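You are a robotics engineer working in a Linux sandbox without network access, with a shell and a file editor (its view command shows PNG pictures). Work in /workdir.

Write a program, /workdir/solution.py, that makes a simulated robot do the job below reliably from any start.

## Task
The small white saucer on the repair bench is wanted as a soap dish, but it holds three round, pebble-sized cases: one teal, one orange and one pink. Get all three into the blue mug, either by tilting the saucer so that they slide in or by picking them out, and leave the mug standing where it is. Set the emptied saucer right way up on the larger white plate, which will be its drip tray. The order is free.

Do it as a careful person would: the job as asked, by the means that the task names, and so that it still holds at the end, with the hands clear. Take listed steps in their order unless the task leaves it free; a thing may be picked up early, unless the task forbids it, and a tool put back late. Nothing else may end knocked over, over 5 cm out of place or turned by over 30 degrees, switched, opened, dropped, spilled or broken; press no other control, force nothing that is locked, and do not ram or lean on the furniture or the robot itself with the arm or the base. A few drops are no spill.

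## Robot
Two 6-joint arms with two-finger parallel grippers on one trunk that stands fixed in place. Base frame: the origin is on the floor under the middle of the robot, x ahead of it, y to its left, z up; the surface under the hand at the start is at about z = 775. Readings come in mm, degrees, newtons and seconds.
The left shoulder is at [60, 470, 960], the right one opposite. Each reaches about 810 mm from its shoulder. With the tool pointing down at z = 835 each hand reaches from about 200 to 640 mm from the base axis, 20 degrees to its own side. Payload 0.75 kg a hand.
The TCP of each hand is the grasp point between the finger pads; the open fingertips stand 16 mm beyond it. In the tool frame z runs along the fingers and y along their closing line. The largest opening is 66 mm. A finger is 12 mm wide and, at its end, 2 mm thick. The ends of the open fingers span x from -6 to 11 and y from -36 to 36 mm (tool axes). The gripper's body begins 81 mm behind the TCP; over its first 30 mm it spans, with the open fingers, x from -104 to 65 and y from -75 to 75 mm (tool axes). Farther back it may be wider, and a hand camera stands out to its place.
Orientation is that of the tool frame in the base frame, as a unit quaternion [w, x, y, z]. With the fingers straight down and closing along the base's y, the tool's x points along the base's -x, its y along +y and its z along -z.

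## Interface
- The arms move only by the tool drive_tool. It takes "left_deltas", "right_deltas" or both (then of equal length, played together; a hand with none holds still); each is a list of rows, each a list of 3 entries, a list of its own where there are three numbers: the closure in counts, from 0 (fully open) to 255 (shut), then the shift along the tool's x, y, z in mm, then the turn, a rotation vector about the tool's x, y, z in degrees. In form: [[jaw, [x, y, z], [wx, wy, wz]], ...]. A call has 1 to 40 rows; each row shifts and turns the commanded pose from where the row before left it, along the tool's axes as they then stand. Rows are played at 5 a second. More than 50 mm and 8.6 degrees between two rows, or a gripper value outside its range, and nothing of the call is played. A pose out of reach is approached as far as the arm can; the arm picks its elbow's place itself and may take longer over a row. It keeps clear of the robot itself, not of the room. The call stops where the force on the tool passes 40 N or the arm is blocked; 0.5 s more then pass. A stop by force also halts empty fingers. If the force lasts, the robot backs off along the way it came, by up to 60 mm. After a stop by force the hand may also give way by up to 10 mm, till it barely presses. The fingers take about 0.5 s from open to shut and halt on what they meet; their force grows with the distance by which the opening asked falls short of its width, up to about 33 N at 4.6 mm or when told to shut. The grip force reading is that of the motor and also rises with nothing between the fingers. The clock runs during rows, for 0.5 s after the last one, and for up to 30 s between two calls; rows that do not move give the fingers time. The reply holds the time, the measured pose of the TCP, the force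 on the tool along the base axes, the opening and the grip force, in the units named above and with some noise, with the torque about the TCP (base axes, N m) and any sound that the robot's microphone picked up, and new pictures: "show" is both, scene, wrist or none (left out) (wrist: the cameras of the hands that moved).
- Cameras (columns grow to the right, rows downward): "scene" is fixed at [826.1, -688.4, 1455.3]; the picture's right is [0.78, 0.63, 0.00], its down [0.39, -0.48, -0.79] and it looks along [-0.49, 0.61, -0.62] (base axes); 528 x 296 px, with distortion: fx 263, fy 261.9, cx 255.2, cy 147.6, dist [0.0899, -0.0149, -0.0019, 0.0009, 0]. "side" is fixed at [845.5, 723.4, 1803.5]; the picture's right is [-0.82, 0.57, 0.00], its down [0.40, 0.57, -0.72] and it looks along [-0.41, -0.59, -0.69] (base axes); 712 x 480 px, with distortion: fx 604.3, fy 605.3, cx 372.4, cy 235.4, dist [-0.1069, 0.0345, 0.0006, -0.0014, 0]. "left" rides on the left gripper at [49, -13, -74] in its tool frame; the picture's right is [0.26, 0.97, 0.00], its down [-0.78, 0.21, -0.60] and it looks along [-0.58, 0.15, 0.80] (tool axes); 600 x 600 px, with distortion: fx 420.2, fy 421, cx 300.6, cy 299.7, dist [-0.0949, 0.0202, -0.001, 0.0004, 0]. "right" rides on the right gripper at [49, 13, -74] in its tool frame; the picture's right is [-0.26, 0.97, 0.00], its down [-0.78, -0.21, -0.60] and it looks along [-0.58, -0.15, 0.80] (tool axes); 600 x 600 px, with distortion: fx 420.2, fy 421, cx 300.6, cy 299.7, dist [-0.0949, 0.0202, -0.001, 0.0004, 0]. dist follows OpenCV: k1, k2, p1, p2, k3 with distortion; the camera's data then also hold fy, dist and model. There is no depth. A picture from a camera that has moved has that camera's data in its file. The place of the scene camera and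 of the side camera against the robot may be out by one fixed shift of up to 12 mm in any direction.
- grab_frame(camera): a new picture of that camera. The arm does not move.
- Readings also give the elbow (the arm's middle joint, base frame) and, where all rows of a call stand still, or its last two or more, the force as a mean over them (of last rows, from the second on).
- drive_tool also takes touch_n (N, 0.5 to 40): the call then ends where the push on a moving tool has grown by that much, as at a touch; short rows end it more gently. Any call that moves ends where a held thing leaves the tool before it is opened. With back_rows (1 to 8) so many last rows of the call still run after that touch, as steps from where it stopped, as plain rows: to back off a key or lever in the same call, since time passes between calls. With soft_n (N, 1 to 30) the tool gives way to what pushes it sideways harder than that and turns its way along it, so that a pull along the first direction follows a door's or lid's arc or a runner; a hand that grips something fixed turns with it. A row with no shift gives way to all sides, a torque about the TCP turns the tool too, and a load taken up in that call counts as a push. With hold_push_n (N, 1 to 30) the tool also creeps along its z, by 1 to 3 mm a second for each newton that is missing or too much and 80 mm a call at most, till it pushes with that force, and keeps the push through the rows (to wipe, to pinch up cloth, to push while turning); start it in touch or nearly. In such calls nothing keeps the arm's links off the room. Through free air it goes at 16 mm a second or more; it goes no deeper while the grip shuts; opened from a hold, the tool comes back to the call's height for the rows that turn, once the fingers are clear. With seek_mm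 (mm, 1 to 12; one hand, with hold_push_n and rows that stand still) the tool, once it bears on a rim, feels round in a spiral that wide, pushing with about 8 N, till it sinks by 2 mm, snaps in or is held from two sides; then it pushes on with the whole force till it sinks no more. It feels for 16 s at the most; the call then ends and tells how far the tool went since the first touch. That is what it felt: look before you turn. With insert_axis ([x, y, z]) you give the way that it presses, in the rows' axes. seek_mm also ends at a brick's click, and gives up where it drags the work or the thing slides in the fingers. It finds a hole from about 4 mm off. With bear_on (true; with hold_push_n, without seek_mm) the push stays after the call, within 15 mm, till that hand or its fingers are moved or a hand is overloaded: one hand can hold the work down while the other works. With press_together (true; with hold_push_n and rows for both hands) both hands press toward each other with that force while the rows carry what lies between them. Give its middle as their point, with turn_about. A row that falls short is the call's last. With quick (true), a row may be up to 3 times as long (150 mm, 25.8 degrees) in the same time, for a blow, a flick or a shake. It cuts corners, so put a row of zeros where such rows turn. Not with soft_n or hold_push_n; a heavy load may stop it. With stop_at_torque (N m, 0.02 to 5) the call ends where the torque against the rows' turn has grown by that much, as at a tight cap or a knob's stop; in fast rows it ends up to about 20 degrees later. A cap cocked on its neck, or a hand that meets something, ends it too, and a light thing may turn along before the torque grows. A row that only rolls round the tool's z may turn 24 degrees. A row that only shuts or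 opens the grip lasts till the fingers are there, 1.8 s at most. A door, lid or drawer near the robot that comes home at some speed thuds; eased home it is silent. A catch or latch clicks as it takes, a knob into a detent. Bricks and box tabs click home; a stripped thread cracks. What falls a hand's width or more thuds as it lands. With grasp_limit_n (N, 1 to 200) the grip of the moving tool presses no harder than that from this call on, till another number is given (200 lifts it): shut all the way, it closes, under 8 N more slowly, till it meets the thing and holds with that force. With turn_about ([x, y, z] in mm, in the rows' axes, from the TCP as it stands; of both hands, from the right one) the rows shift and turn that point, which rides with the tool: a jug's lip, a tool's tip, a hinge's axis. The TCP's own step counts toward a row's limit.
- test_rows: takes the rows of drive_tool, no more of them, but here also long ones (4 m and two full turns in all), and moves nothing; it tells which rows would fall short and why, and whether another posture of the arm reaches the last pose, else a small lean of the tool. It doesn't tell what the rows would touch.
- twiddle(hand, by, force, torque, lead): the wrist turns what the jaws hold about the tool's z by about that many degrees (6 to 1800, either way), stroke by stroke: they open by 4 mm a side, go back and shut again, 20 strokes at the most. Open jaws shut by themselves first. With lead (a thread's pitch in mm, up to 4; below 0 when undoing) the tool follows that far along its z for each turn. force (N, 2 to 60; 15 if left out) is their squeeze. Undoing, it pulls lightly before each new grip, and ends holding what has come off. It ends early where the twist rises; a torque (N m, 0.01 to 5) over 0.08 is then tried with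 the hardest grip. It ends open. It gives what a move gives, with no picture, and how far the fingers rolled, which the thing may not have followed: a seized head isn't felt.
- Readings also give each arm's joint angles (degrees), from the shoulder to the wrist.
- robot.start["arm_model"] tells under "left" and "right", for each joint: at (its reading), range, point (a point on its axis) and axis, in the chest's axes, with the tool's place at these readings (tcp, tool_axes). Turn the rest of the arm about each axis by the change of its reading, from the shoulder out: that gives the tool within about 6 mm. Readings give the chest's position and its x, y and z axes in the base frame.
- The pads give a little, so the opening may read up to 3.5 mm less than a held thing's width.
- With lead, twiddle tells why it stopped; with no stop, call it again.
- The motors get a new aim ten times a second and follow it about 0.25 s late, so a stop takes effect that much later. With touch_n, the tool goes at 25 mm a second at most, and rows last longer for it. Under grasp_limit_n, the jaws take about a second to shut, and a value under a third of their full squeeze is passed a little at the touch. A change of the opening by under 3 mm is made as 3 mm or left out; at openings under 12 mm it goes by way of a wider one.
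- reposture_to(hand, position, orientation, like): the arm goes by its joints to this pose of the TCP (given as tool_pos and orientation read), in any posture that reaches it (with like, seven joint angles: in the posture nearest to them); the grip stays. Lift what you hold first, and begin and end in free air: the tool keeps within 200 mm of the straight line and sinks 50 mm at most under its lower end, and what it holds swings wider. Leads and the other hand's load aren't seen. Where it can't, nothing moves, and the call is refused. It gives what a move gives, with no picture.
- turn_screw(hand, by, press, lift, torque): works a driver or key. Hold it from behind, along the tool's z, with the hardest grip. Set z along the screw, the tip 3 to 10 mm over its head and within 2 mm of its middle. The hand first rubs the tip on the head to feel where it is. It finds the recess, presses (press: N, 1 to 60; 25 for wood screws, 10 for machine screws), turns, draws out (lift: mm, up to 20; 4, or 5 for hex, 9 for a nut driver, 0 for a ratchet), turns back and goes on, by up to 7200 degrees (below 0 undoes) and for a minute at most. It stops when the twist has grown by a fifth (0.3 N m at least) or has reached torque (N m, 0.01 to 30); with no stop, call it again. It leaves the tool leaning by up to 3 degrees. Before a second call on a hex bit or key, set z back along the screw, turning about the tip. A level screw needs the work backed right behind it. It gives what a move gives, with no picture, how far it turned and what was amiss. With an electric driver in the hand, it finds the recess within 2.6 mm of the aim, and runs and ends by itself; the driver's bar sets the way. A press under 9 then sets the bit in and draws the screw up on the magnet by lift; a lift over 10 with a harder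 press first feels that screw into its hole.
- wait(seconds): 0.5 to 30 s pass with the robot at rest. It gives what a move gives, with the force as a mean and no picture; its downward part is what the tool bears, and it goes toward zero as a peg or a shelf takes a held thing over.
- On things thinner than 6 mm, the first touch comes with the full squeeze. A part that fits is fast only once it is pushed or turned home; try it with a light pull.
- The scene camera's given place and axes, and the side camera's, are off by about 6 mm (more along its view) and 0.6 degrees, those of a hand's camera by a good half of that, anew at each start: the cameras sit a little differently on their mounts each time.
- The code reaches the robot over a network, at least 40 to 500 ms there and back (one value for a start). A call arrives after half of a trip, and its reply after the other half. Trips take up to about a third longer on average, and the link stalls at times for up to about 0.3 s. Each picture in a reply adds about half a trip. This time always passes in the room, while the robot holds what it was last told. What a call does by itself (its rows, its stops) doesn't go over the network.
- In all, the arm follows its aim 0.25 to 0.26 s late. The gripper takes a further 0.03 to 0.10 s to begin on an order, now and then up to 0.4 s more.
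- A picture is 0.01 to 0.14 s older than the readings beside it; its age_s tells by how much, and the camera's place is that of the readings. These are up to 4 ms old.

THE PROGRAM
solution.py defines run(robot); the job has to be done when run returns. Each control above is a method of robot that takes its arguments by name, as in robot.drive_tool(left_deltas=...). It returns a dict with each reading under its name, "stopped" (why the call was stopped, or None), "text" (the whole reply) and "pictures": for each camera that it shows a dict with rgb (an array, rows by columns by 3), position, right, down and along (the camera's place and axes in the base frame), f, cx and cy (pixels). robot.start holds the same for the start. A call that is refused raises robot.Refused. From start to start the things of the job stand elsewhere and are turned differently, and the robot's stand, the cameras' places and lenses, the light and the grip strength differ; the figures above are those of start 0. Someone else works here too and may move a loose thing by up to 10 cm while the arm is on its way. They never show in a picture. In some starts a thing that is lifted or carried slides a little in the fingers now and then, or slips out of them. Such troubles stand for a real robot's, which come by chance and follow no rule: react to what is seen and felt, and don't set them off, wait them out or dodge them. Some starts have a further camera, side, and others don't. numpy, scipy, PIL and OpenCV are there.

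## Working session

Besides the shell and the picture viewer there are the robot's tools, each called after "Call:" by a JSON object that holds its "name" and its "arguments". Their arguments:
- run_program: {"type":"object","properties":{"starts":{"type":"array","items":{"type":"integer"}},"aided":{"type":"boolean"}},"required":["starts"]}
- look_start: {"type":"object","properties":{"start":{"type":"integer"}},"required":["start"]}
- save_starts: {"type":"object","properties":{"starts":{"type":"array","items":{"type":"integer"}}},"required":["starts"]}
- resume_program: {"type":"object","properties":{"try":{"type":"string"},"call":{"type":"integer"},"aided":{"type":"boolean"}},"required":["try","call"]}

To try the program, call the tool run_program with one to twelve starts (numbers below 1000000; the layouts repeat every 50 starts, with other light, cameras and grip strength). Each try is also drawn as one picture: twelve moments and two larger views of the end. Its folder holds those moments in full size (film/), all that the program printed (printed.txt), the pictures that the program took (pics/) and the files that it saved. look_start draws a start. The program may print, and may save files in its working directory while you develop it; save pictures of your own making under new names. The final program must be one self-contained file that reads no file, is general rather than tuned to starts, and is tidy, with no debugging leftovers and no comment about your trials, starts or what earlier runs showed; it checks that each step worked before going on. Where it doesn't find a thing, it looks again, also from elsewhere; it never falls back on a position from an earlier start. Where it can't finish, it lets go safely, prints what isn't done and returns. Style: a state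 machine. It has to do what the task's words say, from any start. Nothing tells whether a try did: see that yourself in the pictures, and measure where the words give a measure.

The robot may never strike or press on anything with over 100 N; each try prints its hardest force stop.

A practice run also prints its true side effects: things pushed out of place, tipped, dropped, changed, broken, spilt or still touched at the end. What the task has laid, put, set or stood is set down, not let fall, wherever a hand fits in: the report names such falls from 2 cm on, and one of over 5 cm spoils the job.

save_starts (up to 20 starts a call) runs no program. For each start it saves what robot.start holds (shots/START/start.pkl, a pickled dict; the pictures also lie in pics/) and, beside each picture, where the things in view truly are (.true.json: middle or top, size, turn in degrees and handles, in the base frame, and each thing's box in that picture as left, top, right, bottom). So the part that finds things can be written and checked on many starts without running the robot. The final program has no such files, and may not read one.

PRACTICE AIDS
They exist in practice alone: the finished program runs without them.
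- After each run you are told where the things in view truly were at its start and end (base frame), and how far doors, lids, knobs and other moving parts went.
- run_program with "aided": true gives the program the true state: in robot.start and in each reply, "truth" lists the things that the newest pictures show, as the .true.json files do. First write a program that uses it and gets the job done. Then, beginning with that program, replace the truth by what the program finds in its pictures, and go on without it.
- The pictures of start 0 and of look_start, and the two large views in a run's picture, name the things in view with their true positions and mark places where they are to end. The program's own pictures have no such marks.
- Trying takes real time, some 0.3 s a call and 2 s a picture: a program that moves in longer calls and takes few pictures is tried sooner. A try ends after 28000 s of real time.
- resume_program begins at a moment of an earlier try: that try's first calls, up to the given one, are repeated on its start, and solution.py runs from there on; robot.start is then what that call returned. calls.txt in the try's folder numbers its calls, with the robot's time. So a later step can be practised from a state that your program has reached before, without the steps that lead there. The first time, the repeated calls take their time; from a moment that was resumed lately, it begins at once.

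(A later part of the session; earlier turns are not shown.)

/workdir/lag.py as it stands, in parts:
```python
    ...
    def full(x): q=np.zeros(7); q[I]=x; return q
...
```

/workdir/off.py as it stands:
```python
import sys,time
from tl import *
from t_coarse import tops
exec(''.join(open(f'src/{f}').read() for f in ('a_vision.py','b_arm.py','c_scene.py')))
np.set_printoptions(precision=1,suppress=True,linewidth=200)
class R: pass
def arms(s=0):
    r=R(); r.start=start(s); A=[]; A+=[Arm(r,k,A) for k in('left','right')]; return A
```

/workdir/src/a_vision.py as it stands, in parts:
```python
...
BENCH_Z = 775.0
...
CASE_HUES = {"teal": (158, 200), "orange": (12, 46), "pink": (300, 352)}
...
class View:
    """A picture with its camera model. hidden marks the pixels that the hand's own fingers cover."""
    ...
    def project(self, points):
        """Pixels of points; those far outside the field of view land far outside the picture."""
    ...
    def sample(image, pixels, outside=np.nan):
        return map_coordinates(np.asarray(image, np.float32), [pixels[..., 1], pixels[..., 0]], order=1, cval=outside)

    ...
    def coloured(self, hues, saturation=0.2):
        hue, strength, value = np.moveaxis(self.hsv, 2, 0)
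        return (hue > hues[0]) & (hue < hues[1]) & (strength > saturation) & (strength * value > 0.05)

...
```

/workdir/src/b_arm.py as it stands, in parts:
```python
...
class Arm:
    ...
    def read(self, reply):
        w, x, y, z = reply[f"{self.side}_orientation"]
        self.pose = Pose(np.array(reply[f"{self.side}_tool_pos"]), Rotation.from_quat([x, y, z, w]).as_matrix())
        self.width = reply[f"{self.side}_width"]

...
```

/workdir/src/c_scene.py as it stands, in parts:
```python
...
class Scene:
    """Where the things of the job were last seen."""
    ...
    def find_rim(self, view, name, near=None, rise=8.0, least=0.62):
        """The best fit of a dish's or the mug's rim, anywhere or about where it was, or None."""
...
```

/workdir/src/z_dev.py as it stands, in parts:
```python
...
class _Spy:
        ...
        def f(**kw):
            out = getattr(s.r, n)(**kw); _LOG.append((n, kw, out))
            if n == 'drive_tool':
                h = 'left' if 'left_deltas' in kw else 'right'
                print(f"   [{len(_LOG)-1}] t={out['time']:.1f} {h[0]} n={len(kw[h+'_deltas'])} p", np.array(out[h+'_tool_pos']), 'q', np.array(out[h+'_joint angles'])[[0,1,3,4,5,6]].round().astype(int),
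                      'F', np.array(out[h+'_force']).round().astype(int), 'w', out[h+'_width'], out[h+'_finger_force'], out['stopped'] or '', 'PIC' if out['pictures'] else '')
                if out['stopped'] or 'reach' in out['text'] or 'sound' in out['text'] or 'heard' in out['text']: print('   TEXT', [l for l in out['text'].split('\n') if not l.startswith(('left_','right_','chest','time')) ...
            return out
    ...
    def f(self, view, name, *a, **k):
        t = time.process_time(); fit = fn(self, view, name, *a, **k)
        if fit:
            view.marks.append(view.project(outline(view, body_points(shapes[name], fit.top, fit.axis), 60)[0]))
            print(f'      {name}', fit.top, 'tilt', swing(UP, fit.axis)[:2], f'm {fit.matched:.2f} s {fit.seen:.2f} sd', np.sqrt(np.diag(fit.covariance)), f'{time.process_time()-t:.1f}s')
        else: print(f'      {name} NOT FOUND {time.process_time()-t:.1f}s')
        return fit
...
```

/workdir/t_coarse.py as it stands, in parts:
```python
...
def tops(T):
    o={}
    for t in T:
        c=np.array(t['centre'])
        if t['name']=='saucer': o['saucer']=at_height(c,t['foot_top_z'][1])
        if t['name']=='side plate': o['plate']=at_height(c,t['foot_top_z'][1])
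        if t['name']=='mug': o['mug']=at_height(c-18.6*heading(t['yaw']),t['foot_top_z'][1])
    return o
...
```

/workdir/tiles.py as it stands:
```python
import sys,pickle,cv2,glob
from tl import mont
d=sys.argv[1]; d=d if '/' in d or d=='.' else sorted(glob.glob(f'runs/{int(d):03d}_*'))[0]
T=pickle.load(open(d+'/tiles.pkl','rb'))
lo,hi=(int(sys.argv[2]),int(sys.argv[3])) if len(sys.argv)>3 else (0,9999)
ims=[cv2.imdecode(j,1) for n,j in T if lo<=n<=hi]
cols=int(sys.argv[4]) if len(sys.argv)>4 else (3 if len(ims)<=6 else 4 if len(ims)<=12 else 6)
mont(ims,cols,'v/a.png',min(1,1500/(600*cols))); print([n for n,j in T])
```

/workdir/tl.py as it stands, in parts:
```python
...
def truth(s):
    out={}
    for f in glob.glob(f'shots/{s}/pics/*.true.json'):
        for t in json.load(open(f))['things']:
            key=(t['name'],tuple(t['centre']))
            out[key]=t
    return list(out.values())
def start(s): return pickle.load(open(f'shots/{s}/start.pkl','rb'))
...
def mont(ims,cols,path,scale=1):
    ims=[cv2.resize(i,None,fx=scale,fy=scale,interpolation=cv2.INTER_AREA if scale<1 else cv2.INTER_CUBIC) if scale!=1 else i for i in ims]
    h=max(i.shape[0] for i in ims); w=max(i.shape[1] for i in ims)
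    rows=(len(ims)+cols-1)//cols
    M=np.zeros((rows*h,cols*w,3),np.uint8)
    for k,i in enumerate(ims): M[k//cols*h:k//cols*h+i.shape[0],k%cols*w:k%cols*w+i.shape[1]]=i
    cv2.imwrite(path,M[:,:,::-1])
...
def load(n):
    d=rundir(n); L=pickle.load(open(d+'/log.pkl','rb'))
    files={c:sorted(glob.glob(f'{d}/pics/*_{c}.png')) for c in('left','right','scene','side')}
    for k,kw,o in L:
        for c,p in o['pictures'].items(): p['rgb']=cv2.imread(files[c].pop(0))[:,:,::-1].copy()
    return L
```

Call:
{"name": "run_program", "arguments": {"starts": [5,8,11,15]}}

```text
start 5: the program ran to its end; ended at 283 s after 127 calls; force stops 0; side effects: none; picture: runs/014_start5/film.png
truly, at the start (base frame, mm): earplug case middle [530.0, -41.0, 836.0], turned -90.0 degrees; mug middle [539.0, 253.0, 822.0], turned -132.0 degrees; earplug case middle [550.0, -8.0, 836.0], turned -90.0 degrees; earplug case middle [510.0, -8.0, 836.0], turned -90.0 degrees; saucer middle [530.0, -20.0, 830.0], turned -90.0 degrees; side plate middle [433.0, -195.0, 785.0], turned 4.0 degrees; fuzz knob middle [442.0, -944.0, 819.0], turned to 135.0 degrees (shut 0.0, open 270.0); fuzz pedal footswitch middle [408.0, -970.0, 817.0], slid to -0.0 (shut 0.0, open 3.0); pedal battery lid middle [502.0, -970.0, 830.0], turned to -0.0 degrees (shut 0.0, open 100.0); duct tape middle [530.0, -20.0, 799.0], turned -90.0 degrees; fuzz pedal middle [470.0, -970.0, 798.0], turned -90.0 degrees
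truly, at the end (base frame, mm): earplug case middle [534.0, 274.0, 820.0], turned -169.0 degrees; mug middle [539.0, 253.0, 822.0], turned -132.0 degrees; earplug case middle [370.0, -3.0, 785.0], turned -84.0 degrees; earplug case middle [552.0, 267.0, 792.0], turned 99.0 degrees; saucer middle [528.0, -21.0, 830.0], turned -91.0 degrees; side plate middle [433.0, -195.0, 785.0], turned 4.0 degrees
truly, parts that move: fuzz knob turns from 0 (shut) to 270 (open) degrees: 135 at the start, 135 to 135 on the way, 135 at the end; fuzz pedal footswitch slides from 0 (shut) to 3 (open) mm: -0 at the start, -0 to -0 on the way, -0 at the end; pedal battery lid turns from 0 (shut) to 100 (open) degrees: -0 at the start, -0 to -0 on the way, -0 at the end; fuse tester button slides from 0 (shut) to 3 (open) mm: -0 at the start, -0 to -0 on the way, -0 at the end
 ['pink', 'teal']
   [117] t=257.4 l n=17 p [388.   80.1 948.1] q [50 26 75 -1 71  5] F [ 13 -17   2] w 65.7 0.1  
   [118] t=258.5 l n=2 p [387.9  80.3 948.1] q [50 26 75 -1 71  5] F [ 13 -16   1] w 65.7 0.1  PIC
      saucer [529.4 -26.7 844.7] tilt [ 2.5 -2.2] m 0.99 s 1.00 sd [1.2 0.9 1.2 0.3 0.3] 0.1s
      -> [525.5 -31.1 844.1] skew [-5.  -0.8] mount [ 53.6 -13.9 -76.8]
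      orange [370.9  -4.4 794. ] tilt [-4.6 -3.4] m 1.00 s 1.00 sd [0.3 1.1 1.4 3.7 1.4] 0.1s
      PLAN orange left 0.97 room 1.0 posture [ -56.8  567.3  794.     0.    -0.  -110. ] 0.1s
STATE pick in mug ['pink', 'teal']
   [119] t=263.1 l n=17 p [374.7  -1.5 902.2] q [ 56  49  43   0  88 110] F [ 6 -8  7] w 47.9 0.1  
   [120] t=264.2 l n=2 p [374.6  -1.4 901.7] q [ 56  49  43   0  88 110] F [ 4 -7  7] w 47.9 0.1  PIC
      orange NOT FOUND 0.0s
Setback: the orange case is not where it was
STATE recover in mug ['pink', 'teal']
STATE survey in mug ['pink', 'teal']
      plate NOT FOUND 0.4s
      saucer [530.9  -8.  840.1] tilt [-0.5  0.5] m 0.95 s 1.00 sd [1.3 1.5 2.  0.9 0.8] 0.7s
      mug NOT FOUND 0.4s
      plate [ 440.5 -210.4  795.1] tilt [-0.4 -0.2] m 0.99 s 1.00 sd [1.2 1.4 2.  1.4 1.4] 0.3s
      mug [552.  253.2 870.1] tilt [-0.3  1.2] m 1.00 s 1.00 sd [1.  0.7 2.  2.6 2.6] 0.3s
STATE inspect in mug ['pink', 'teal']
   [123] t=271.0 l n=17 p [387.5  80.7 947.2] q [50 26 75 -1 70  5] F [ 14 -18   2] w 65.7 0.0  
   [124] t=272.1 l n=2 p [387.4  80.9 947.2] q [50 26 75 -1 70  5] F [ 13 -16   2] w 65.7 0.1  PIC
      saucer [529.2 -26.6 844.2] tilt [ 2.6 -2.1] m 0.99 s 1.00 sd [1.2 0.9 1.2 0.3 0.3] 0.0s
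      -> [525.5 -31.3 844. ] skew [-5.  -0.9] mount [ 53.6 -13.9 -76.8]
      orange [370.9  -4.3 794. ] tilt [-5.1 -3.4] m 1.00 s 1.00 sd [0.3 1.2 1.4 3.7 1.4] 0.1s
      PLAN orange left 0.97 room 1.0 posture [ -56.8  567.2  794.     0.    -0.  -110. ] 0.1s
STATE pick in mug ['pink', 'teal']
   [125] t=276.7 l n=17 p [374.4  -2.8 902.8] q [ 56  49  42   0  88 110] F [ 4 -6  6] w 47.9 0.0  
   [126] t=277.8 l n=2 p [374.2  -2.8 902.4] q [ 56  49  42   0  88 110] F [ 4 -5  7] w 47.9 0.1  PIC
      orange NOT FOUND 0.0s
Setback: the orange case is not where it was
STATE give_up in mug ['pink', 'teal']
STATE withdraw in mug ['pink', 'teal']
   [127] t=282.4 l n=19 p [ 302.5  405.7 1076.4] q [ 14 -20 108   0  93  -1] F [10 -4  6] w 47.9 0.1  
STATE report in mug ['pink', 'teal']
Not done: the orange case was not seen in the mug.
Not done: the saucer was not seen on the plate.

start 8: the program ran to its end; ended at 224 s after 107 calls; force stops 0; side effects: none; picture: runs/014_start8/film.png
truly, at the start (base frame, mm): earplug case middle [480.0, -91.0, 836.0], turned -90.0 degrees; mug middle [460.0, 178.0, 822.0], turned 66.0 degrees; earplug case middle [500.0, -58.0, 836.0], turned -90.0 degrees; earplug case middle [460.0, -58.0, 836.0], turned -90.0 degrees; saucer middle [480.0, -70.0, 830.0], turned -90.0 degrees; side plate middle [501.0, -330.0, 785.0], turned -104.0 degrees; duct tape middle [480.0, -70.0, 799.0], turned -90.0 degrees; valve middle [680.0, -280.0, 820.0], turned -90.0 degrees; valve middle [680.0, -350.0, 820.0], turned -90.0 degrees; valve middle [680.0, -420.0, 820.0], turned -90.0 degrees; nine volt battery middle [662.0, -140.0, 787.0], turned -90.0 degrees; valve tray middle [680.0, -350.0, 783.0], turned -90.0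 degrees; fume extractor switch middle [690.0, -511.0, 908.0], turned to -0.0 degrees (shut 0.0, open 36.0); nine volt battery middle [662.0, -70.0, 787.0], turned -90.0 degrees; fume extractor middle [700.0, -514.0, 835.0], turned -20.0 degrees
truly, at the end (base frame, mm): earplug case middle [463.0, 152.0, 812.0], turned -60.0 degrees; mug middle [460.0, 178.0, 822.0], turned 66.0 degrees; saucer middle [503.0, -330.0, 791.0], turned -119.0 degrees; side plate middle [501.0, -331.0, 785.0], turned -105.0 degrees; cartridge fuse middle [596.0, 452.0, 780.0], turned -90.0 degrees; cartridge fuse middle [596.0, 502.0, 780.0], turned -90.0 degrees; fume extractor switch middle [690.0, -511.0, 908.0], turned to -0.0 degrees (shut 0.0, open 36.0)
truly, parts that move: fume extractor switch turns from 0 (shut) to 36 (open) degrees: -0 at the start, -0 to -0 on the way, -0 at the end
92.4 r n=23 p [ 464.5 -380.9  889.1] q [ -6  10 134 100  40 -42] F [3 1 4] w 1.9 31.7  
   [94] t=193.4 r n=2 p [ 464.3 -380.9  888.9] q [ -6  10 134 100  40 -42] F [3 2 4] w 1.9 32.1  PIC
      held True [ 3.7 27.4 69.6] [ -1.6  53.9 -19.3] at [ 515.7 -329.3  871.2] tilt [-8.5 13.3]
   [95] t=194.8 l n=2 p [176.1  34.7 946.2] q [ 78  10 102  -8  50  21] F [-1  4  1] w 65.9 0.1  PIC
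      plate [ 487.7 -336.2  800.5] tilt [-0.1  0.1] m 1.00 s 1.00 sd [2.6 3.  1.5 0.3 0.3] 0.0s
      -> [ 487.9 -336.   800.3] skew [ 0.5 -0.5] mount [ 49.7 -17.3 -71.8]
   [96] t=196.4 r n=4 p [ 465.  -381.7  860.8] q [ -6  16 134 106  42 -50] F [4 1 5] w 1.9 32.0  
   [97] t=197.5 r n=2 p [ 464.8 -381.7  860.6] q [ -6  16 134 106  42 -50] F [2 1 5] w 1.9 32.0  PIC
      held True [ 2.5 26.6 67.4] [ -1.9  53.8 -19.6] at [ 515.3 -332.6  843.5] tilt [-7.9 13.3]
   [98] t=200.2 r n=9 p [ 464.4 -381.8  829.5] q [ -6  22 134 112  44 -58] F [-4  0  6] w 1.9 31.9  
      left over [0.5 0.4 0.5]
   [99] t=201.2 l n=2 p [176.1  34.7 945.8] q [ 78  10 102  -8  50  21] F [0 3 1] w 65.9 0.1  PIC
      plate [ 488.1 -334.2  800.1] tilt [-0.1 -0.1] m 1.00 s 0.74 sd [2.6 3.  1.5 0.4 0.4] 0.0s
      -> [ 488.  -334.1  799.6] skew [ 0.4 -0.5] mount [ 49.7 -17.3 -71.8]
   [100] t=203.3 r n=5 p [ 465.2 -381.7  829.9] q [ -6  22 134 113  44 -59] F [-1 -2  4] w 13.8 0.6  
   [101] t=205.3 r n=7 p [ 462.4 -381.1  808.4] q [ -6  26 134 117  45 -64] F [-7  0  7] w 13.8 0.0  
   [102] t=207.6 r n=8 p [ 442.7 -400.3  812.6] q [-10  24 138 112  47 -64] F [ 11   2 -10] w 13.4 0.1  
   [103] t=209.2 r n=5 p [ 428.  -414.6  864.4] q [-14  12 140  99  47 -51] F [ 10  -1 -10] w 13.8 0.0  
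STATE check_saucer in mug ['orange', 'pink', 'teal']
   [104] t=213.7 l n=19 p [ 304.6  403.8 1074.5] q [ 16 -20 108   0  93   0] F [10 -3  1] w 65.9 0.0  
   [105] t=217.8 r n=17 p [ 497.4 -322.   979.3] q [ 18  37  52   2 111   2] F [-24  -8  -6] w 65.6 0.0  
   [106] t=218.8 r n=2 p [ 497.3 -321.8  979.3] q [ 18  37  52   2 111   2] F [-13  -5  -3] w 65.6 0.0  PIC
      plate [ 500.  -339.2  800.4] tilt [ 0.7 -0.5] m 1.00 s 0.92 sd [0.7 0.7 1.1 1.  1. ] 0.0s
      -> [ 498.6 -341.   800.6] skew [-2.3 -0.2] mount [ 47.8  13.3 -66.9]
      saucer [ 499.3 -339.1  811.4] tilt [-0.8 -1.5] m 0.85 s 1.00 sd [0.3 0.3 1.7 2.6 2.4] 2.5s
STATE withdraw in mug ['orange', 'pink', 'teal']
   [107] t=224.1 r n=10 p [ 302.4 -406.6 1082.6] q [ 14 -20 107   1  94  -1] F [9 2 3] w 65.6 0.0  
STATE report in mug ['orange', 'pink', 'teal']

start 11: the program ran to its end; ended at 186 s after 89 calls; force stops 0; side effects: none; picture: runs/014_start11/film.png
truly, at the start (base frame, mm): earplug case middle [480.0, -41.0, 836.0], turned -90.0 degrees; mug middle [381.0, 159.0, 822.0], turned -34.0 degrees; earplug case middle [500.0, -8.0, 836.0], turned -90.0 degrees; earplug case middle [460.0, -8.0, 836.0], turned -90.0 degrees; saucer middle [480.0, -20.0, 830.0], turned -90.0 degrees; side plate middle [415.0, -243.0, 785.0], turned -167.0 degrees; duct tape middle [480.0, -20.0, 799.0], turned -90.0 degrees; nine volt battery middle [662.0, 50.0, 787.0], turned -90.0 degrees; blue lead middle [662.0, 218.0, 779.0]; nine volt battery middle [662.0, -20.0, 787.0], turned -90.0 degrees
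truly, at the end (base frame, mm): earplug case middle [355.0, 180.0, 819.0], turned -101.0 degrees; mug middle [381.0, 159.0, 822.0], turned -34.0 degrees; saucer middle [419.0, -241.0, 791.0], turned -107.0 degrees; side plate middle [415.0, -243.0, 785.0], turned -167.0 degrees; fume extractor switch middle [690.0, -461.0, 908.0], turned to -0.0 degrees (shut 0.0, open 36.0); cartridge fuse middle [596.0, 502.0, 780.0], turned -90.0 degrees; cartridge fuse middle [596.0, 552.0, 780.0], turned -90.0 degrees
truly, parts that move: fume extractor switch turns from 0 (shut) to 36 (open) degrees: -0 at the start, -0 to -0 on the way, -0 at the end
nk', 'teal']
   [75] t=154.0 r n=22 p [ 362.8 -305.1  882.7] q [ 10  -1 147  96  34 -45] F [3 2 6] w 1.7 33.4  
   [76] t=155.1 r n=2 p [ 362.5 -305.3  882.4] q [ 10  -1 147  96  34 -45] F [3 2 6] w 1.7 32.4  PIC
      held True [ 2.  27.1 70.8] [ -0.4  53.9 -19.4] at [ 399.5 -242.7  860.9] tilt [-15.3   8.6]
   [77] t=156.5 l n=2 p [ 234.3  -29.6 1023.2] q [71 28 57 -2 85  8] F [ 0  4 -1] w 65.8 0.0  PIC
      plate [ 412.1 -243.   797.4] tilt [0.  0.1] m 1.00 s 0.68 sd [1.1 1.3 1.5 0.5 0.5] 0.0s
      -> [ 412.3 -243.   797.5] skew [1.5 0.3] mount [ 47.1 -14.8 -75.1]
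   [78] t=158.1 r n=4 p [ 364.5 -306.1  854. ] q [ 10   6 147 106  35 -58] F [4 1 6] w 1.7 32.9  
   [79] t=159.2 r n=2 p [ 364.2 -306.2  853.8] q [ 10   6 148 106  35 -58] F [ 2 -1  5] w 1.7 32.7  PIC
      held True [ 0.6 26.2 69.6] [ -0.6  53.7 -19.9] at [ 401.8 -245.8  832.1] tilt [-15.2   8.2]
   [80] t=161.8 r n=8 p [ 364.2 -305.   828.4] q [ 10  12 148 115  38 -68] F [3 1 6] w 1.7 33.0  
      left over [-1.5 -0.9 -0.5]
   [81] t=162.9 l n=2 p [ 234.5  -29.7 1022.6] q [71 29 57 -2 85  8] F [-1  4 -1] w 65.8 0.1  PIC
      plate [ 412.1 -244.1  797.6] tilt [-0.1 -0.1] m 1.00 s 0.75 sd [1.1 1.3 1.5 0.5 0.4] 0.0s
      -> [ 412.  -243.8  797.2] skew [1.5 0.4] mount [ 47.1 -14.8 -75.1]
   [82] t=164.7 r n=5 p [ 362.9 -304.7  827.9] q [ 10  12 148 115  38 -67] F [1 3 3] w 13.9 0.0  
   [83] t=167.0 r n=8 p [ 360.6 -305.   801.1] q [ 10  19 148 122  41 -76] F [-5 -1  8] w 13.9 0.8  
   [84] t=169.2 r n=8 p [ 344.9 -328.7  807.8] q [  4  16 151 115  42 -75] F [ 10   2 -13] w 13.6 0.0  
   [85] t=170.9 r n=5 p [ 335.4 -345.7  857.1] q [ -1   1 153  96  41 -56] F [ 12   1 -11] w 13.6 0.1  
STATE check_saucer in mug ['orange', 'pink', 'teal']
   [86] t=175.6 l n=20 p [ 305.2  405.5 1079. ] q [ 14 -20 107   1  93  -1] F [11 -4  5] w 65.8 0.0  
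   [87] t=179.7 r n=17 p [ 372.3 -241.6  962.2] q [36 21 82  1 96  2] F [-15 -12  -5] w 65.5 0.0  
   [88] t=180.9 r n=2 p [ 372.5 -241.4  962.3] q [36 21 82  1 96  2] F [-15 -10  -4] w 65.5 0.0  PIC
      plate [ 426.1 -234.   797.3] tilt [ 0.1 -4.4] m 1.00 s 0.82 sd [0.5 0.6 1.1 0.9 0.8] 0.1s
      -> [ 414.6 -233.9  794. ] skew [3.9 1.8] mount [ 43.8  11.7 -73.2]
      saucer [ 419.7 -230.9  800.2] tilt [ 0.7 -0.1] m 0.81 s 1.00 sd [0.4 0.2 1.7 2.3 1.9] 1.5s
STATE withdraw in mug ['orange', 'pink', 'teal']
   [89] t=186.2 r n=10 p [ 305.6 -403.1 1076.6] q [ 15 -19 107   1  93   0] F [12  5  6] w 65.5 0.1  
STATE report in mug ['orange', 'pink', 'teal']

start 15: the program ran to its end; ended at 336 s after 150 calls; force stops 0; side effects: none; picture: runs/014_start15/film.png
truly, at the start (base frame, mm): earplug case middle [530.0, -91.0, 836.0], turned -90.0 degrees; mug middle [528.0, 81.0, 822.0], turned 27.0 degrees; earplug case middle [550.0, -58.0, 836.0], turned -90.0 degrees; earplug case middle [510.0, -58.0, 836.0], turned -90.0 degrees; saucer middle [530.0, -70.0, 830.0], turned -90.0 degrees; side plate middle [468.0, -286.0, 785.0], turned -28.0 degrees; duct tape middle [530.0, -70.0, 799.0], turned -90.0 degrees
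truly, at the end (base frame, mm): mug middle [528.0, 81.0, 822.0], turned 27.0 degrees; earplug case middle [526.0, 62.0, 818.0], turned -158.0 degrees; earplug case middle [499.0, 82.0, 812.0], turned -78.0 degrees; saucer middle [469.0, -290.0, 791.0], turned -106.0 degrees; side plate middle [468.0, -286.0, 785.0], turned -28.0 degrees
truly, parts that move: fume extractor switch turns from 0 (shut) to 36 (open) degrees: -0 at the start, -0 to -0 on the way, -0 at the end
5.4 27.2 68.7] [ -0.1  54.  -19.2] at [ 475.8 -295.1  872. ] tilt [-9.2  9.3]
   [136] t=303.8 l n=2 p [ 251.6  -46.3 1031.5] q [70 36 42 -2 92  7] F [-1  7 -1] w 66.0 0.0  PIC
      plate [ 470.8 -286.4  796.7] tilt [-0.   0.1] m 1.00 s 0.69 sd [1.3 1.4 1.6 0.5 0.5] 0.0s
      -> [ 471.  -286.3  796.9] skew [-4.9  1. ] mount [ 45.2 -15.1 -74. ]
   [137] t=305.5 r n=4 p [ 432.1 -352.7  858.5] q [ -2  14 141 113  44 -63] F [2 1 6] w 2.0 32.6  
   [138] t=306.6 r n=2 p [ 431.8 -352.7  858.3] q [ -2  14 141 113  44 -63] F [3 1 4] w 2.0 32.7  PIC
      held True [ 6.4 27.2 67.5] [ -0.1  54.1 -18.9] at [ 475.4 -295.6  844.9] tilt [-9.4  9.5]
   [139] t=309.4 r n=9 p [ 429.8 -354.6  829.9] q [ -2  20 141 118  47 -70] F [2 1 7] w 2.0 33.1  
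   [140] t=310.4 r n=2 p [ 429.3 -356.1  827.3] q [ -2  21 141 118  47 -71] F [-6  3  6] w 2.0 32.9  
   [141] t=311.5 r n=2 p [ 430.2 -356.3  825.1] q [ -2  21 141 118  47 -71] F [-9  2  7] w 2.0 33.1  
      left over [1.5 0.3 4. ]
   [142] t=312.6 l n=2 p [ 251.3  -46.4 1030.9] q [70 36 42 -2 92  7] F [-1  5 -2] w 66.0 0.0  PIC
      plate [ 471.7 -286.6  797. ] tilt [ 0.  -0.1] m 0.98 s 0.83 sd [1.3 1.4 1.6 0.4 0.4] 0.0s
      -> [ 471.6 -286.7  796.9] skew [-4.9  1. ] mount [ 45.2 -15.1 -74. ]
   [143] t=314.5 r n=5 p [ 431.2 -356.1  825.7] q [ -2  21 140 118  47 -70] F [-10   1   4] w 14.1 0.3  
   [144] t=316.2 r n=5 p [ 431.1 -356.3  811.8] q [ -2  24 140 120  48 -73] F [-8  2  9] w 14.1 0.1  
   [145] t=318.4 r n=8 p [ 413.5 -377.9  816.6] q [ -8  22 143 114  50 -73] F [ 10   2 -13] w 13.9 0.0  
   [146] t=320.1 r n=5 p [ 400.2 -394.   869. ] q [-12   9 146 101  48 -59] F [ 10  -1 -10] w 13.9 0.0  
STATE check_saucer in mug ['orange', 'pink', 'teal']
   [147] t=325.0 l n=21 p [ 304.6  400.7 1076.9] q [ 16 -19 107   0  93   1] F [12 -5  5] w 66.0 0.0  
   [148] t=329.1 r n=17 p [ 456.6 -291.8  970.2] q [ 24  30  66   1 104   2] F [-20  -9  -4] w 65.6 0.0  
   [149] t=330.2 r n=2 p [ 456.7 -291.7  970.3] q [ 24  30  66   1 104   2] F [-16  -8  -4] w 65.6 0.1  PIC
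      plate [ 466.1 -275.6  800. ] tilt [2.6 3.2] m 1.00 s 0.84 sd [0.6 0.6 1.2 0.9 1. ] 0.2s
      -> [ 474.2 -282.5  800.1] skew [-3.1 -1.1] mount [ 50.5  16.1 -77.9]
      saucer [ 474.4 -284.8  806.4] tilt [ 0.6 -0.5] m 0.80 s 1.00 sd [0.4 0.2 1.7 2.6 2.3] 2.4s
STATE withdraw in mug ['orange', 'pink', 'teal']
   [150] t=335.6 r n=10 p [ 304.8 -403.5 1078.1] q [ 14 -20 107   1  93  -1] F [12  4  5] w 65.6 0.0  
STATE report in mug ['orange', 'pink', 'teal']
```

```bash
cd /workdir; for s in 5 8 11 15; do echo == $s; grep "STATE\|PLAN\|Setback\|NOT FOUND\|TEXT" runs/014_start$s/printed.txt | cut -c1-150 | head -50; done; python3 tiles.py runs/014_start5 20 72
```

```text
== 5
STATE survey in mug []
STATE inspect in mug []
      PLAN pink left 0.82 room 1.0 posture [-50.4 583.7 847.8   9.7 -23.  157.2] 1.3s
STATE pick in mug []
STATE deposit in mug []
STATE inspect in mug ['pink']
      PLAN orange right 0.22 room 1.0 posture [ 42.8 578.6 845.7   0.  -25.   -0. ] 0.4s
STATE pick in mug ['pink']
STATE deposit in mug ['pink']
STATE put_aside in mug ['pink']
   TEXT ["right joints allow a turn about the tool's z of: [170.0, -180.0]", "stopped in row 11 (right hand): the force on the tool changed by as much
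STATE inspect in mug ['pink']
      PLAN teal left 0.48 room 0.71 posture [-41.9 579.7 847.7 -27.1 -35.9  37. ] 0.3s
STATE pick in mug ['pink']
      plate NOT FOUND 0.5s
      plate NOT FOUND 0.4s
STATE deposit in mug ['pink']
STATE inspect in mug ['pink', 'teal']
      PLAN orange left 0.96 room 1.0 posture [ -56.9  568.4  793.9    0.    -0.  -140. ] 0.0s
STATE pick in mug ['pink', 'teal']
Setback: the orange case is not where it was
STATE recover in mug ['pink', 'teal']
   TEXT ['left hand out of reach, approached as far as the arm can: row 4 (row 4: the arm is stretched; short by 7.0 mm and 0.0 degrees)', "left joint
STATE survey in mug ['pink', 'teal']
      plate NOT FOUND 0.2s
      mug NOT FOUND 0.2s
STATE inspect in mug ['pink', 'teal']
      PLAN orange left 0.97 room 1.0 posture [ -56.7  567.3  794.1    0.    -0.  -110. ] 0.0s
STATE pick in mug ['pink', 'teal']
      orange NOT FOUND 0.0s
Setback: the orange case is not where it was
STATE recover in mug ['pink', 'teal']
STATE survey in mug ['pink', 'teal']
      plate NOT FOUND 0.2s
      mug NOT FOUND 0.2s
STATE inspect in mug ['pink', 'teal']
      PLAN orange left 0.97 room 1.0 posture [ -56.7  567.4  794.     0.    -0.  -110. ] 0.0s
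STATE pick in mug ['pink', 'teal']
      orange NOT FOUND 0.0s
Setback: the orange case is not where it was
STATE recover in mug ['pink', 'teal']
STATE survey in mug ['pink', 'teal']
      plate NOT FOUND 0.2s
      mug NOT FOUND 0.2s
STATE inspect in mug ['pink', 'teal']
      PLAN orange left 0.97 room 1.0 posture [ -56.7  567.3  794.     0.    -0.  -110. ] 0.1s
STATE pick in mug ['pink', 'teal']
      orange NOT FOUND 0.0s
Setback: the orange case is not where it was
STATE recover in mug ['pink', 'teal']
== 8
STATE survey in mug []
STATE inspect in mug []
      PLAN pink left 0.84 room 1.0 posture [-56.9 571.  849.9  11.9 -27.5 -23.4] 1.1s
STATE pick in mug []
STATE deposit in mug []
STATE inspect in mug ['pink']
      PLAN orange right 0.3 room 1.0 posture [ 43.  562.4 848.2  -0.  -10.   -0. ] 0.4s
STATE pick in mug ['pink']
STATE deposit in mug ['pink']
STATE put_aside in mug ['pink']
   TEXT ["right joints allow a turn about the tool's z of: [170.0, -170.0]", "stopped in row 9 (right hand): the force on the tool changed by as much 
STATE inspect in mug ['pink']
      PLAN orange left 1.0 room 1.0 posture [-55.5 546.1 794.1   0.   -0.    0. ] 0.3s
STATE pick in mug ['pink']
STATE deposit in mug ['pink']
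STATE inspect in mug ['orange', 'pink']
      PLAN teal left 0.8 room 1.0 posture [-49.4 582.6 848.3 -16.5 -36.4  24.3] 0.1s
STATE pick in mug ['orange', 'pink']
      saucer NOT FOUND 0.4s
STATE deposit in mug ['orange', 'pink']
STATE inspect in mug ['orange', 'pink', 'teal']
STATE take_saucer in mug ['orange', 'pink', 'teal']
STATE set_saucer in mug ['orange', 'pink', 'teal']
STATE check_saucer in mug ['orange', 'pink', 'teal']
STATE withdraw in mug ['orange', 'pink', 'teal']
STATE report in mug ['orange', 'pink', 'teal']
== 11
STATE survey in mug []
STATE inspect in mug []
      PLAN pink left 0.9 room 1.0 posture [-52.5 559.4 851.1   7.6 -18.5 -22.4] 1.9s
STATE pick in mug []
STATE deposit in mug []
STATE inspect in mug ['pink']
      PLAN orange left 0.45 room 0.64 posture [-38.7 581.1 851.4 -29.9 -18.2  58.7] 0.3s
STATE pick in mug ['pink']
      plate NOT FOUND 0.3s
STATE deposit in mug ['pink']
STATE inspect in mug ['orange', 'pink']
      PLAN teal left 0.87 room 1.0 posture [-49.1 578.4 850.3  -5.  -24.5  11.5] 0.1s
STATE pick in mug ['orange', 'pink']
STATE deposit in mug ['orange', 'pink']
STATE inspect in mug ['orange', 'pink', 'teal']
STATE take_saucer in mug ['orange', 'pink', 'teal']
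STATE set_saucer in mug ['orange', 'pink', 'teal']
STATE check_saucer in mug ['orange', 'pink', 'teal']
STATE withdraw in mug ['orange', 'pink', 'teal']
STATE report in mug ['orange', 'pink', 'teal']
== 15
STATE survey in mug []
STATE inspect in mug []
      PLAN teal right 0.24 room 1.0 posture [ 33.  557.1 848.2  16.5 -11.4 -55.4] 1.4s
STATE pick in mug []
STATE deposit in mug []
STATE put_aside in mug []
   TEXT ["right joints allow a turn about the tool's z of: [250.0, -100.0]", "stopped in row 12 (right hand): the force on the tool changed by as much
STATE inspect in mug []
      PLAN pink right 0.08 room 0.94 posture [ 51.2 513.  847.2 -30.3 -26.1  49.3] 1.1s
STATE pick in mug []
STATE deposit in mug []
STATE put_aside in mug []
   TEXT ["right joints allow a turn about the tool's z of: [50.0, -290.0]", "stopped in row 14 (right hand): the force on the tool changed by as much 
STATE inspect in mug []
      pink NOT FOUND 0.0s
      PLAN teal left 0.71 room 1.0 posture [-58.7 559.9 794.4   1.8  -9.8 -10.6] 0.7s
STATE pick in mug []
STATE deposit in mug []
STATE inspect in mug ['teal']
      pink NOT FOUND 0.0s
      PLAN orange right 0.25 room 1.0 posture [ 40.9 567.2 848.4  -3.9 -19.6  11.2] 0.1s
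STATE pick in mug ['teal']
STATE deposit in mug ['teal']
STATE put_aside in mug ['teal']
   TEXT ["right joints allow a turn about the tool's z of: [160.0, -190.0]", "stopped in row 3 (right hand): the force on the tool changed by as much 
STATE inspect in mug ['teal']
      PLAN pink left 0.64 room 1.0 posture [-62.7 583.  794.7  -0.  -25.   -0. ] 0.3s
STATE pick in mug ['teal']
STATE deposit in mug ['teal']
STATE inspect in mug ['pink', 'teal']
      PLAN orange left 0.71 room 1.0 posture [-57.2 539.8 794.2  -0.  -10.   -0. ] 0.1s
STATE pick in mug ['pink', 'teal']
STATE deposit in mug ['pink', 'teal']
STATE inspect in mug ['orange', 'pink', 'teal']
STATE take_saucer in mug ['orange', 'pink', 'teal']
STATE set_saucer in mug ['orange', 'pink', 'teal']
STATE check_saucer in mug ['orange', 'pink', 'teal']
STATE withdraw in mug ['orange', 'pink', 'teal']
STATE report in mug ['orange', 'pink', 'teal']
[1, 4, 6, 8, 13, 15, 19, 22, 24, 27, 29, 39, 41, 43, 49, 51, 55, 58, 60, 62, 65, 66, 68, 70, 71, 72, 74, 76, 77, 78, 80, 82, 83, 84, 86, 88, 89, 90, 92, 94, 95, 96, 98, 100, 101, 102, 104, 106, 109, 110, 112, 114, 115, 116, 118, 120, 121, 122, 124, 126]
```

View /workdir/v/a.png

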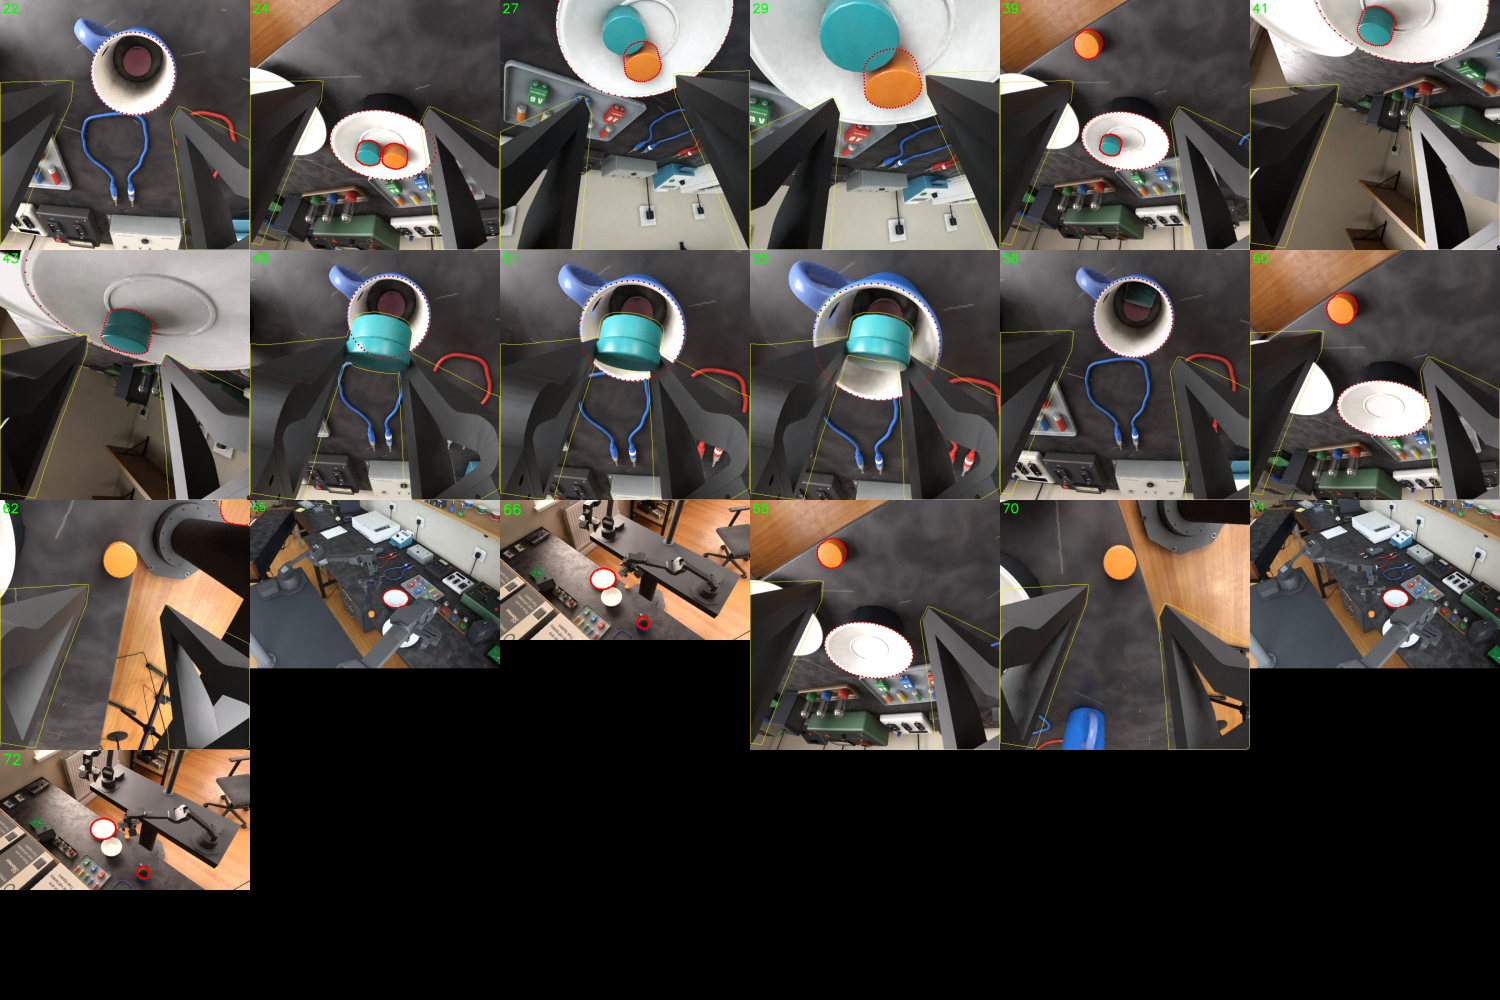

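```bash
cd /workdir && python3 - <<'E'
exec(open('/workdir/off.py').read())
L=load(14) if False else None
import tl
tl.rundir=lambda n:'/workdir/runs/014_start5'
L=tl.load(14)
ims=[]
for k in (62,70):
    v=View(L[k][2]['pictures']['left'])
    own=v.coloured(CASE_HUES['orange'])
    c,lab,st,ce=cv2.connectedComponentsWithStats(cv2.morphologyEx(own.astype(np.uint8),cv2.MORPH_OPEN,np.ones((3,3))))
    print(k,[(st[i,4],ce[i].round()) for i in 1+np.argsort(-st[1:,4])[:10]])
    print(v.hsv[150,287],v.hsv[300,400],v.rgb[150,287],L[k][2]['pictures']['left']['rgb'][150,287])
    ims+=[v.rgb.clip(0,255).astype(np.uint8),np.dstack([own*255]*3).astype(np.uint8)]
mont(ims,4,'v/a.png',0.6)
# edge in fixed cameras
for s in range(30):
    st=start(s); T=tops(truth(s)); line=f'{s:2d} saucer {T["saucer"][0]:.0f}'
    for c in ('scene','side'):
        v=View(st['pictures'][c]); sc=Scene(); f=sc.find_rim(v,'plate',rise=2.0)
        xs,ys=np.arange(200,460,3.),np.arange(-450,451,6.)
        px=v.project(np.stack([*np.meshgrid(xs,ys),np.full((len(ys),len(xs)),BENCH_Z)],-1))
        fl=v.sample(v.coloured((12,46),0.3),px,outside=0).mean(0)
        e=xs[fl>0.12].max() if (fl>0.12).any() else np.nan
        line+=f' | {c} edge {e:.0f} rel {e-(f.top[0]-T["plate"][0])-T["saucer"][0]:.0f} peak {fl.max():.2f}'
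    print(line)
E
```

```text
62 [(np.int32(69812), array([370., 328.])), (np.int32(4197), array([565.,  28.])), (np.int32(2897), array([390., 525.])), (np.int32(1026), array([363., 581.])), (np.int32(522), array([401., 457.])), (np.int32(225), array([475., 408.])), (np.int32(214), array([380.,  98.])), (np.int32(212), array([432.,  98.])), (np.int32(16), array([386.,  60.])), (np.int32(6), array([354.,   0.]))]
[37.3  0.7  1. ] [52.5  0.1  0.1] [247.1 186.   85.3] [255 183  84]
70 [(np.int32(64655), array([458., 184.])), (np.int32(6378), array([535., 495.])), (np.int32(436), array([198., 234.])), (np.int32(182), array([594., 372.])), (np.int32(42), array([402.,  54.])), (np.int32(33), array([573., 362.])), (np.int32(33), array([598., 519.])), (np.int32(15), array([597., 496.]))]
[33.   0.7  1. ] [37.5  0.   0.2] [246.9 170.2  76.5] [255 168  76]
 0 saucer 480 | scene edge 305 rel -175 peak 0.86 | side edge 293 rel -180 peak 0.76
 1 saucer 530 | scene edge 335 rel -178 peak 0.85 | side edge 338 rel -177 peak 0.85
 2 saucer 480 | scene edge 290 rel -181 peak 0.93 | side edge 299 rel -176 peak 0.87
 3 saucer 480 | scene edge 305 rel -175 peak 0.84 | side edge 308 rel -176 peak 0.78
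 4 saucer 480 | scene edge 296 rel -180 peak 0.81 | side edge 293 rel -178 peak 0.75
 5 saucer 530 | scene edge 359 rel -178 peak 0.87 | side edge 344 rel -188 peak 0.71
 6 saucer 480 | scene edge 305 rel -175 peak 0.77 | side edge 296 rel -184 peak 0.44
 7 saucer 530 | scene edge 341 rel -177 peak 0.84 | side edge 341 rel -181 peak 0.72
 8 saucer 480 | scene edge 317 rel -186 peak 0.66 | side edge 305 rel -176 peak 0.65
 9 saucer 480 | scene edge 284 rel -179 peak 0.70 | side edge 299 rel -179 peak 0.68
10 saucer 480 | scene edge 317 rel -168 peak 0.75 | side edge 293 rel -180 peak 0.70
11 saucer 480 | scene edge 299 rel -174 peak 0.64 | side edge 293 rel -179 peak 0.85
12 saucer 530 | scene edge 347 rel -176 peak 0.89 | side edge 332 rel -184 peak 0.72
13 saucer 480 | scene edge 305 rel -174 peak 0.82 | side edge 305 rel -172 peak 0.74
14 saucer 480 | scene edge 290 rel -181 peak 0.94 | side edge 290 rel -179 peak 0.84
15 saucer 530 | scene edge 344 rel -180 peak 0.83 | side edge 344 rel -181 peak 0.63
16 saucer 480 | scene edge 302 rel -184 peak 0.63 | side edge 299 rel -183 peak 0.82
17 saucer 480 | scene edge 293 rel -176 peak 0.78 | side edge 293 rel -176 peak 0.81
18 saucer 480 | scene edge 296 rel -180 peak 0.62 | side edge 305 rel -177 peak 0.75
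19 saucer 480 | scene edge 296 rel -183 peak 0.61 | side edge 296 rel -178 peak 0.82
20 saucer 480 | scene edge 293 rel -178 peak 0.87 | side edge 293 rel -182 peak 0.90
21 saucer 480 | scene edge 302 rel -174 peak 0.69 | side edge 296 rel -183 peak 0.65
22 saucer 480 | scene edge 308 rel -174 peak 0.86 | side edge 308 rel -180 peak 0.53
23 saucer 530 | scene edge 344 rel -182 peak 0.78 | side edge 338 rel -179 peak 0.86
24 saucer 480 | scene edge 311 rel -175 peak 0.85 | side edge 290 rel -180 peak 0.87
25 saucer 480 | scene edge 302 rel -175 peak 0.58 | side edge 299 rel -179 peak 0.85
26 saucer 480 | scene edge 281 rel -173 peak 0.88 | side edge 296 rel -181 peak 0.62
27 saucer 530 | scene edge 344 rel -182 peak 0.59 | side edge 350 rel -181 peak 0.86
28 saucer 530 | scene edge 362 rel -179 peak 0.85 | side edge 365 rel -182 peak 0.58
29 saucer 480 | scene edge 284 rel -180 peak 0.87 | side edge 296 rel -179 peak 0.86
```

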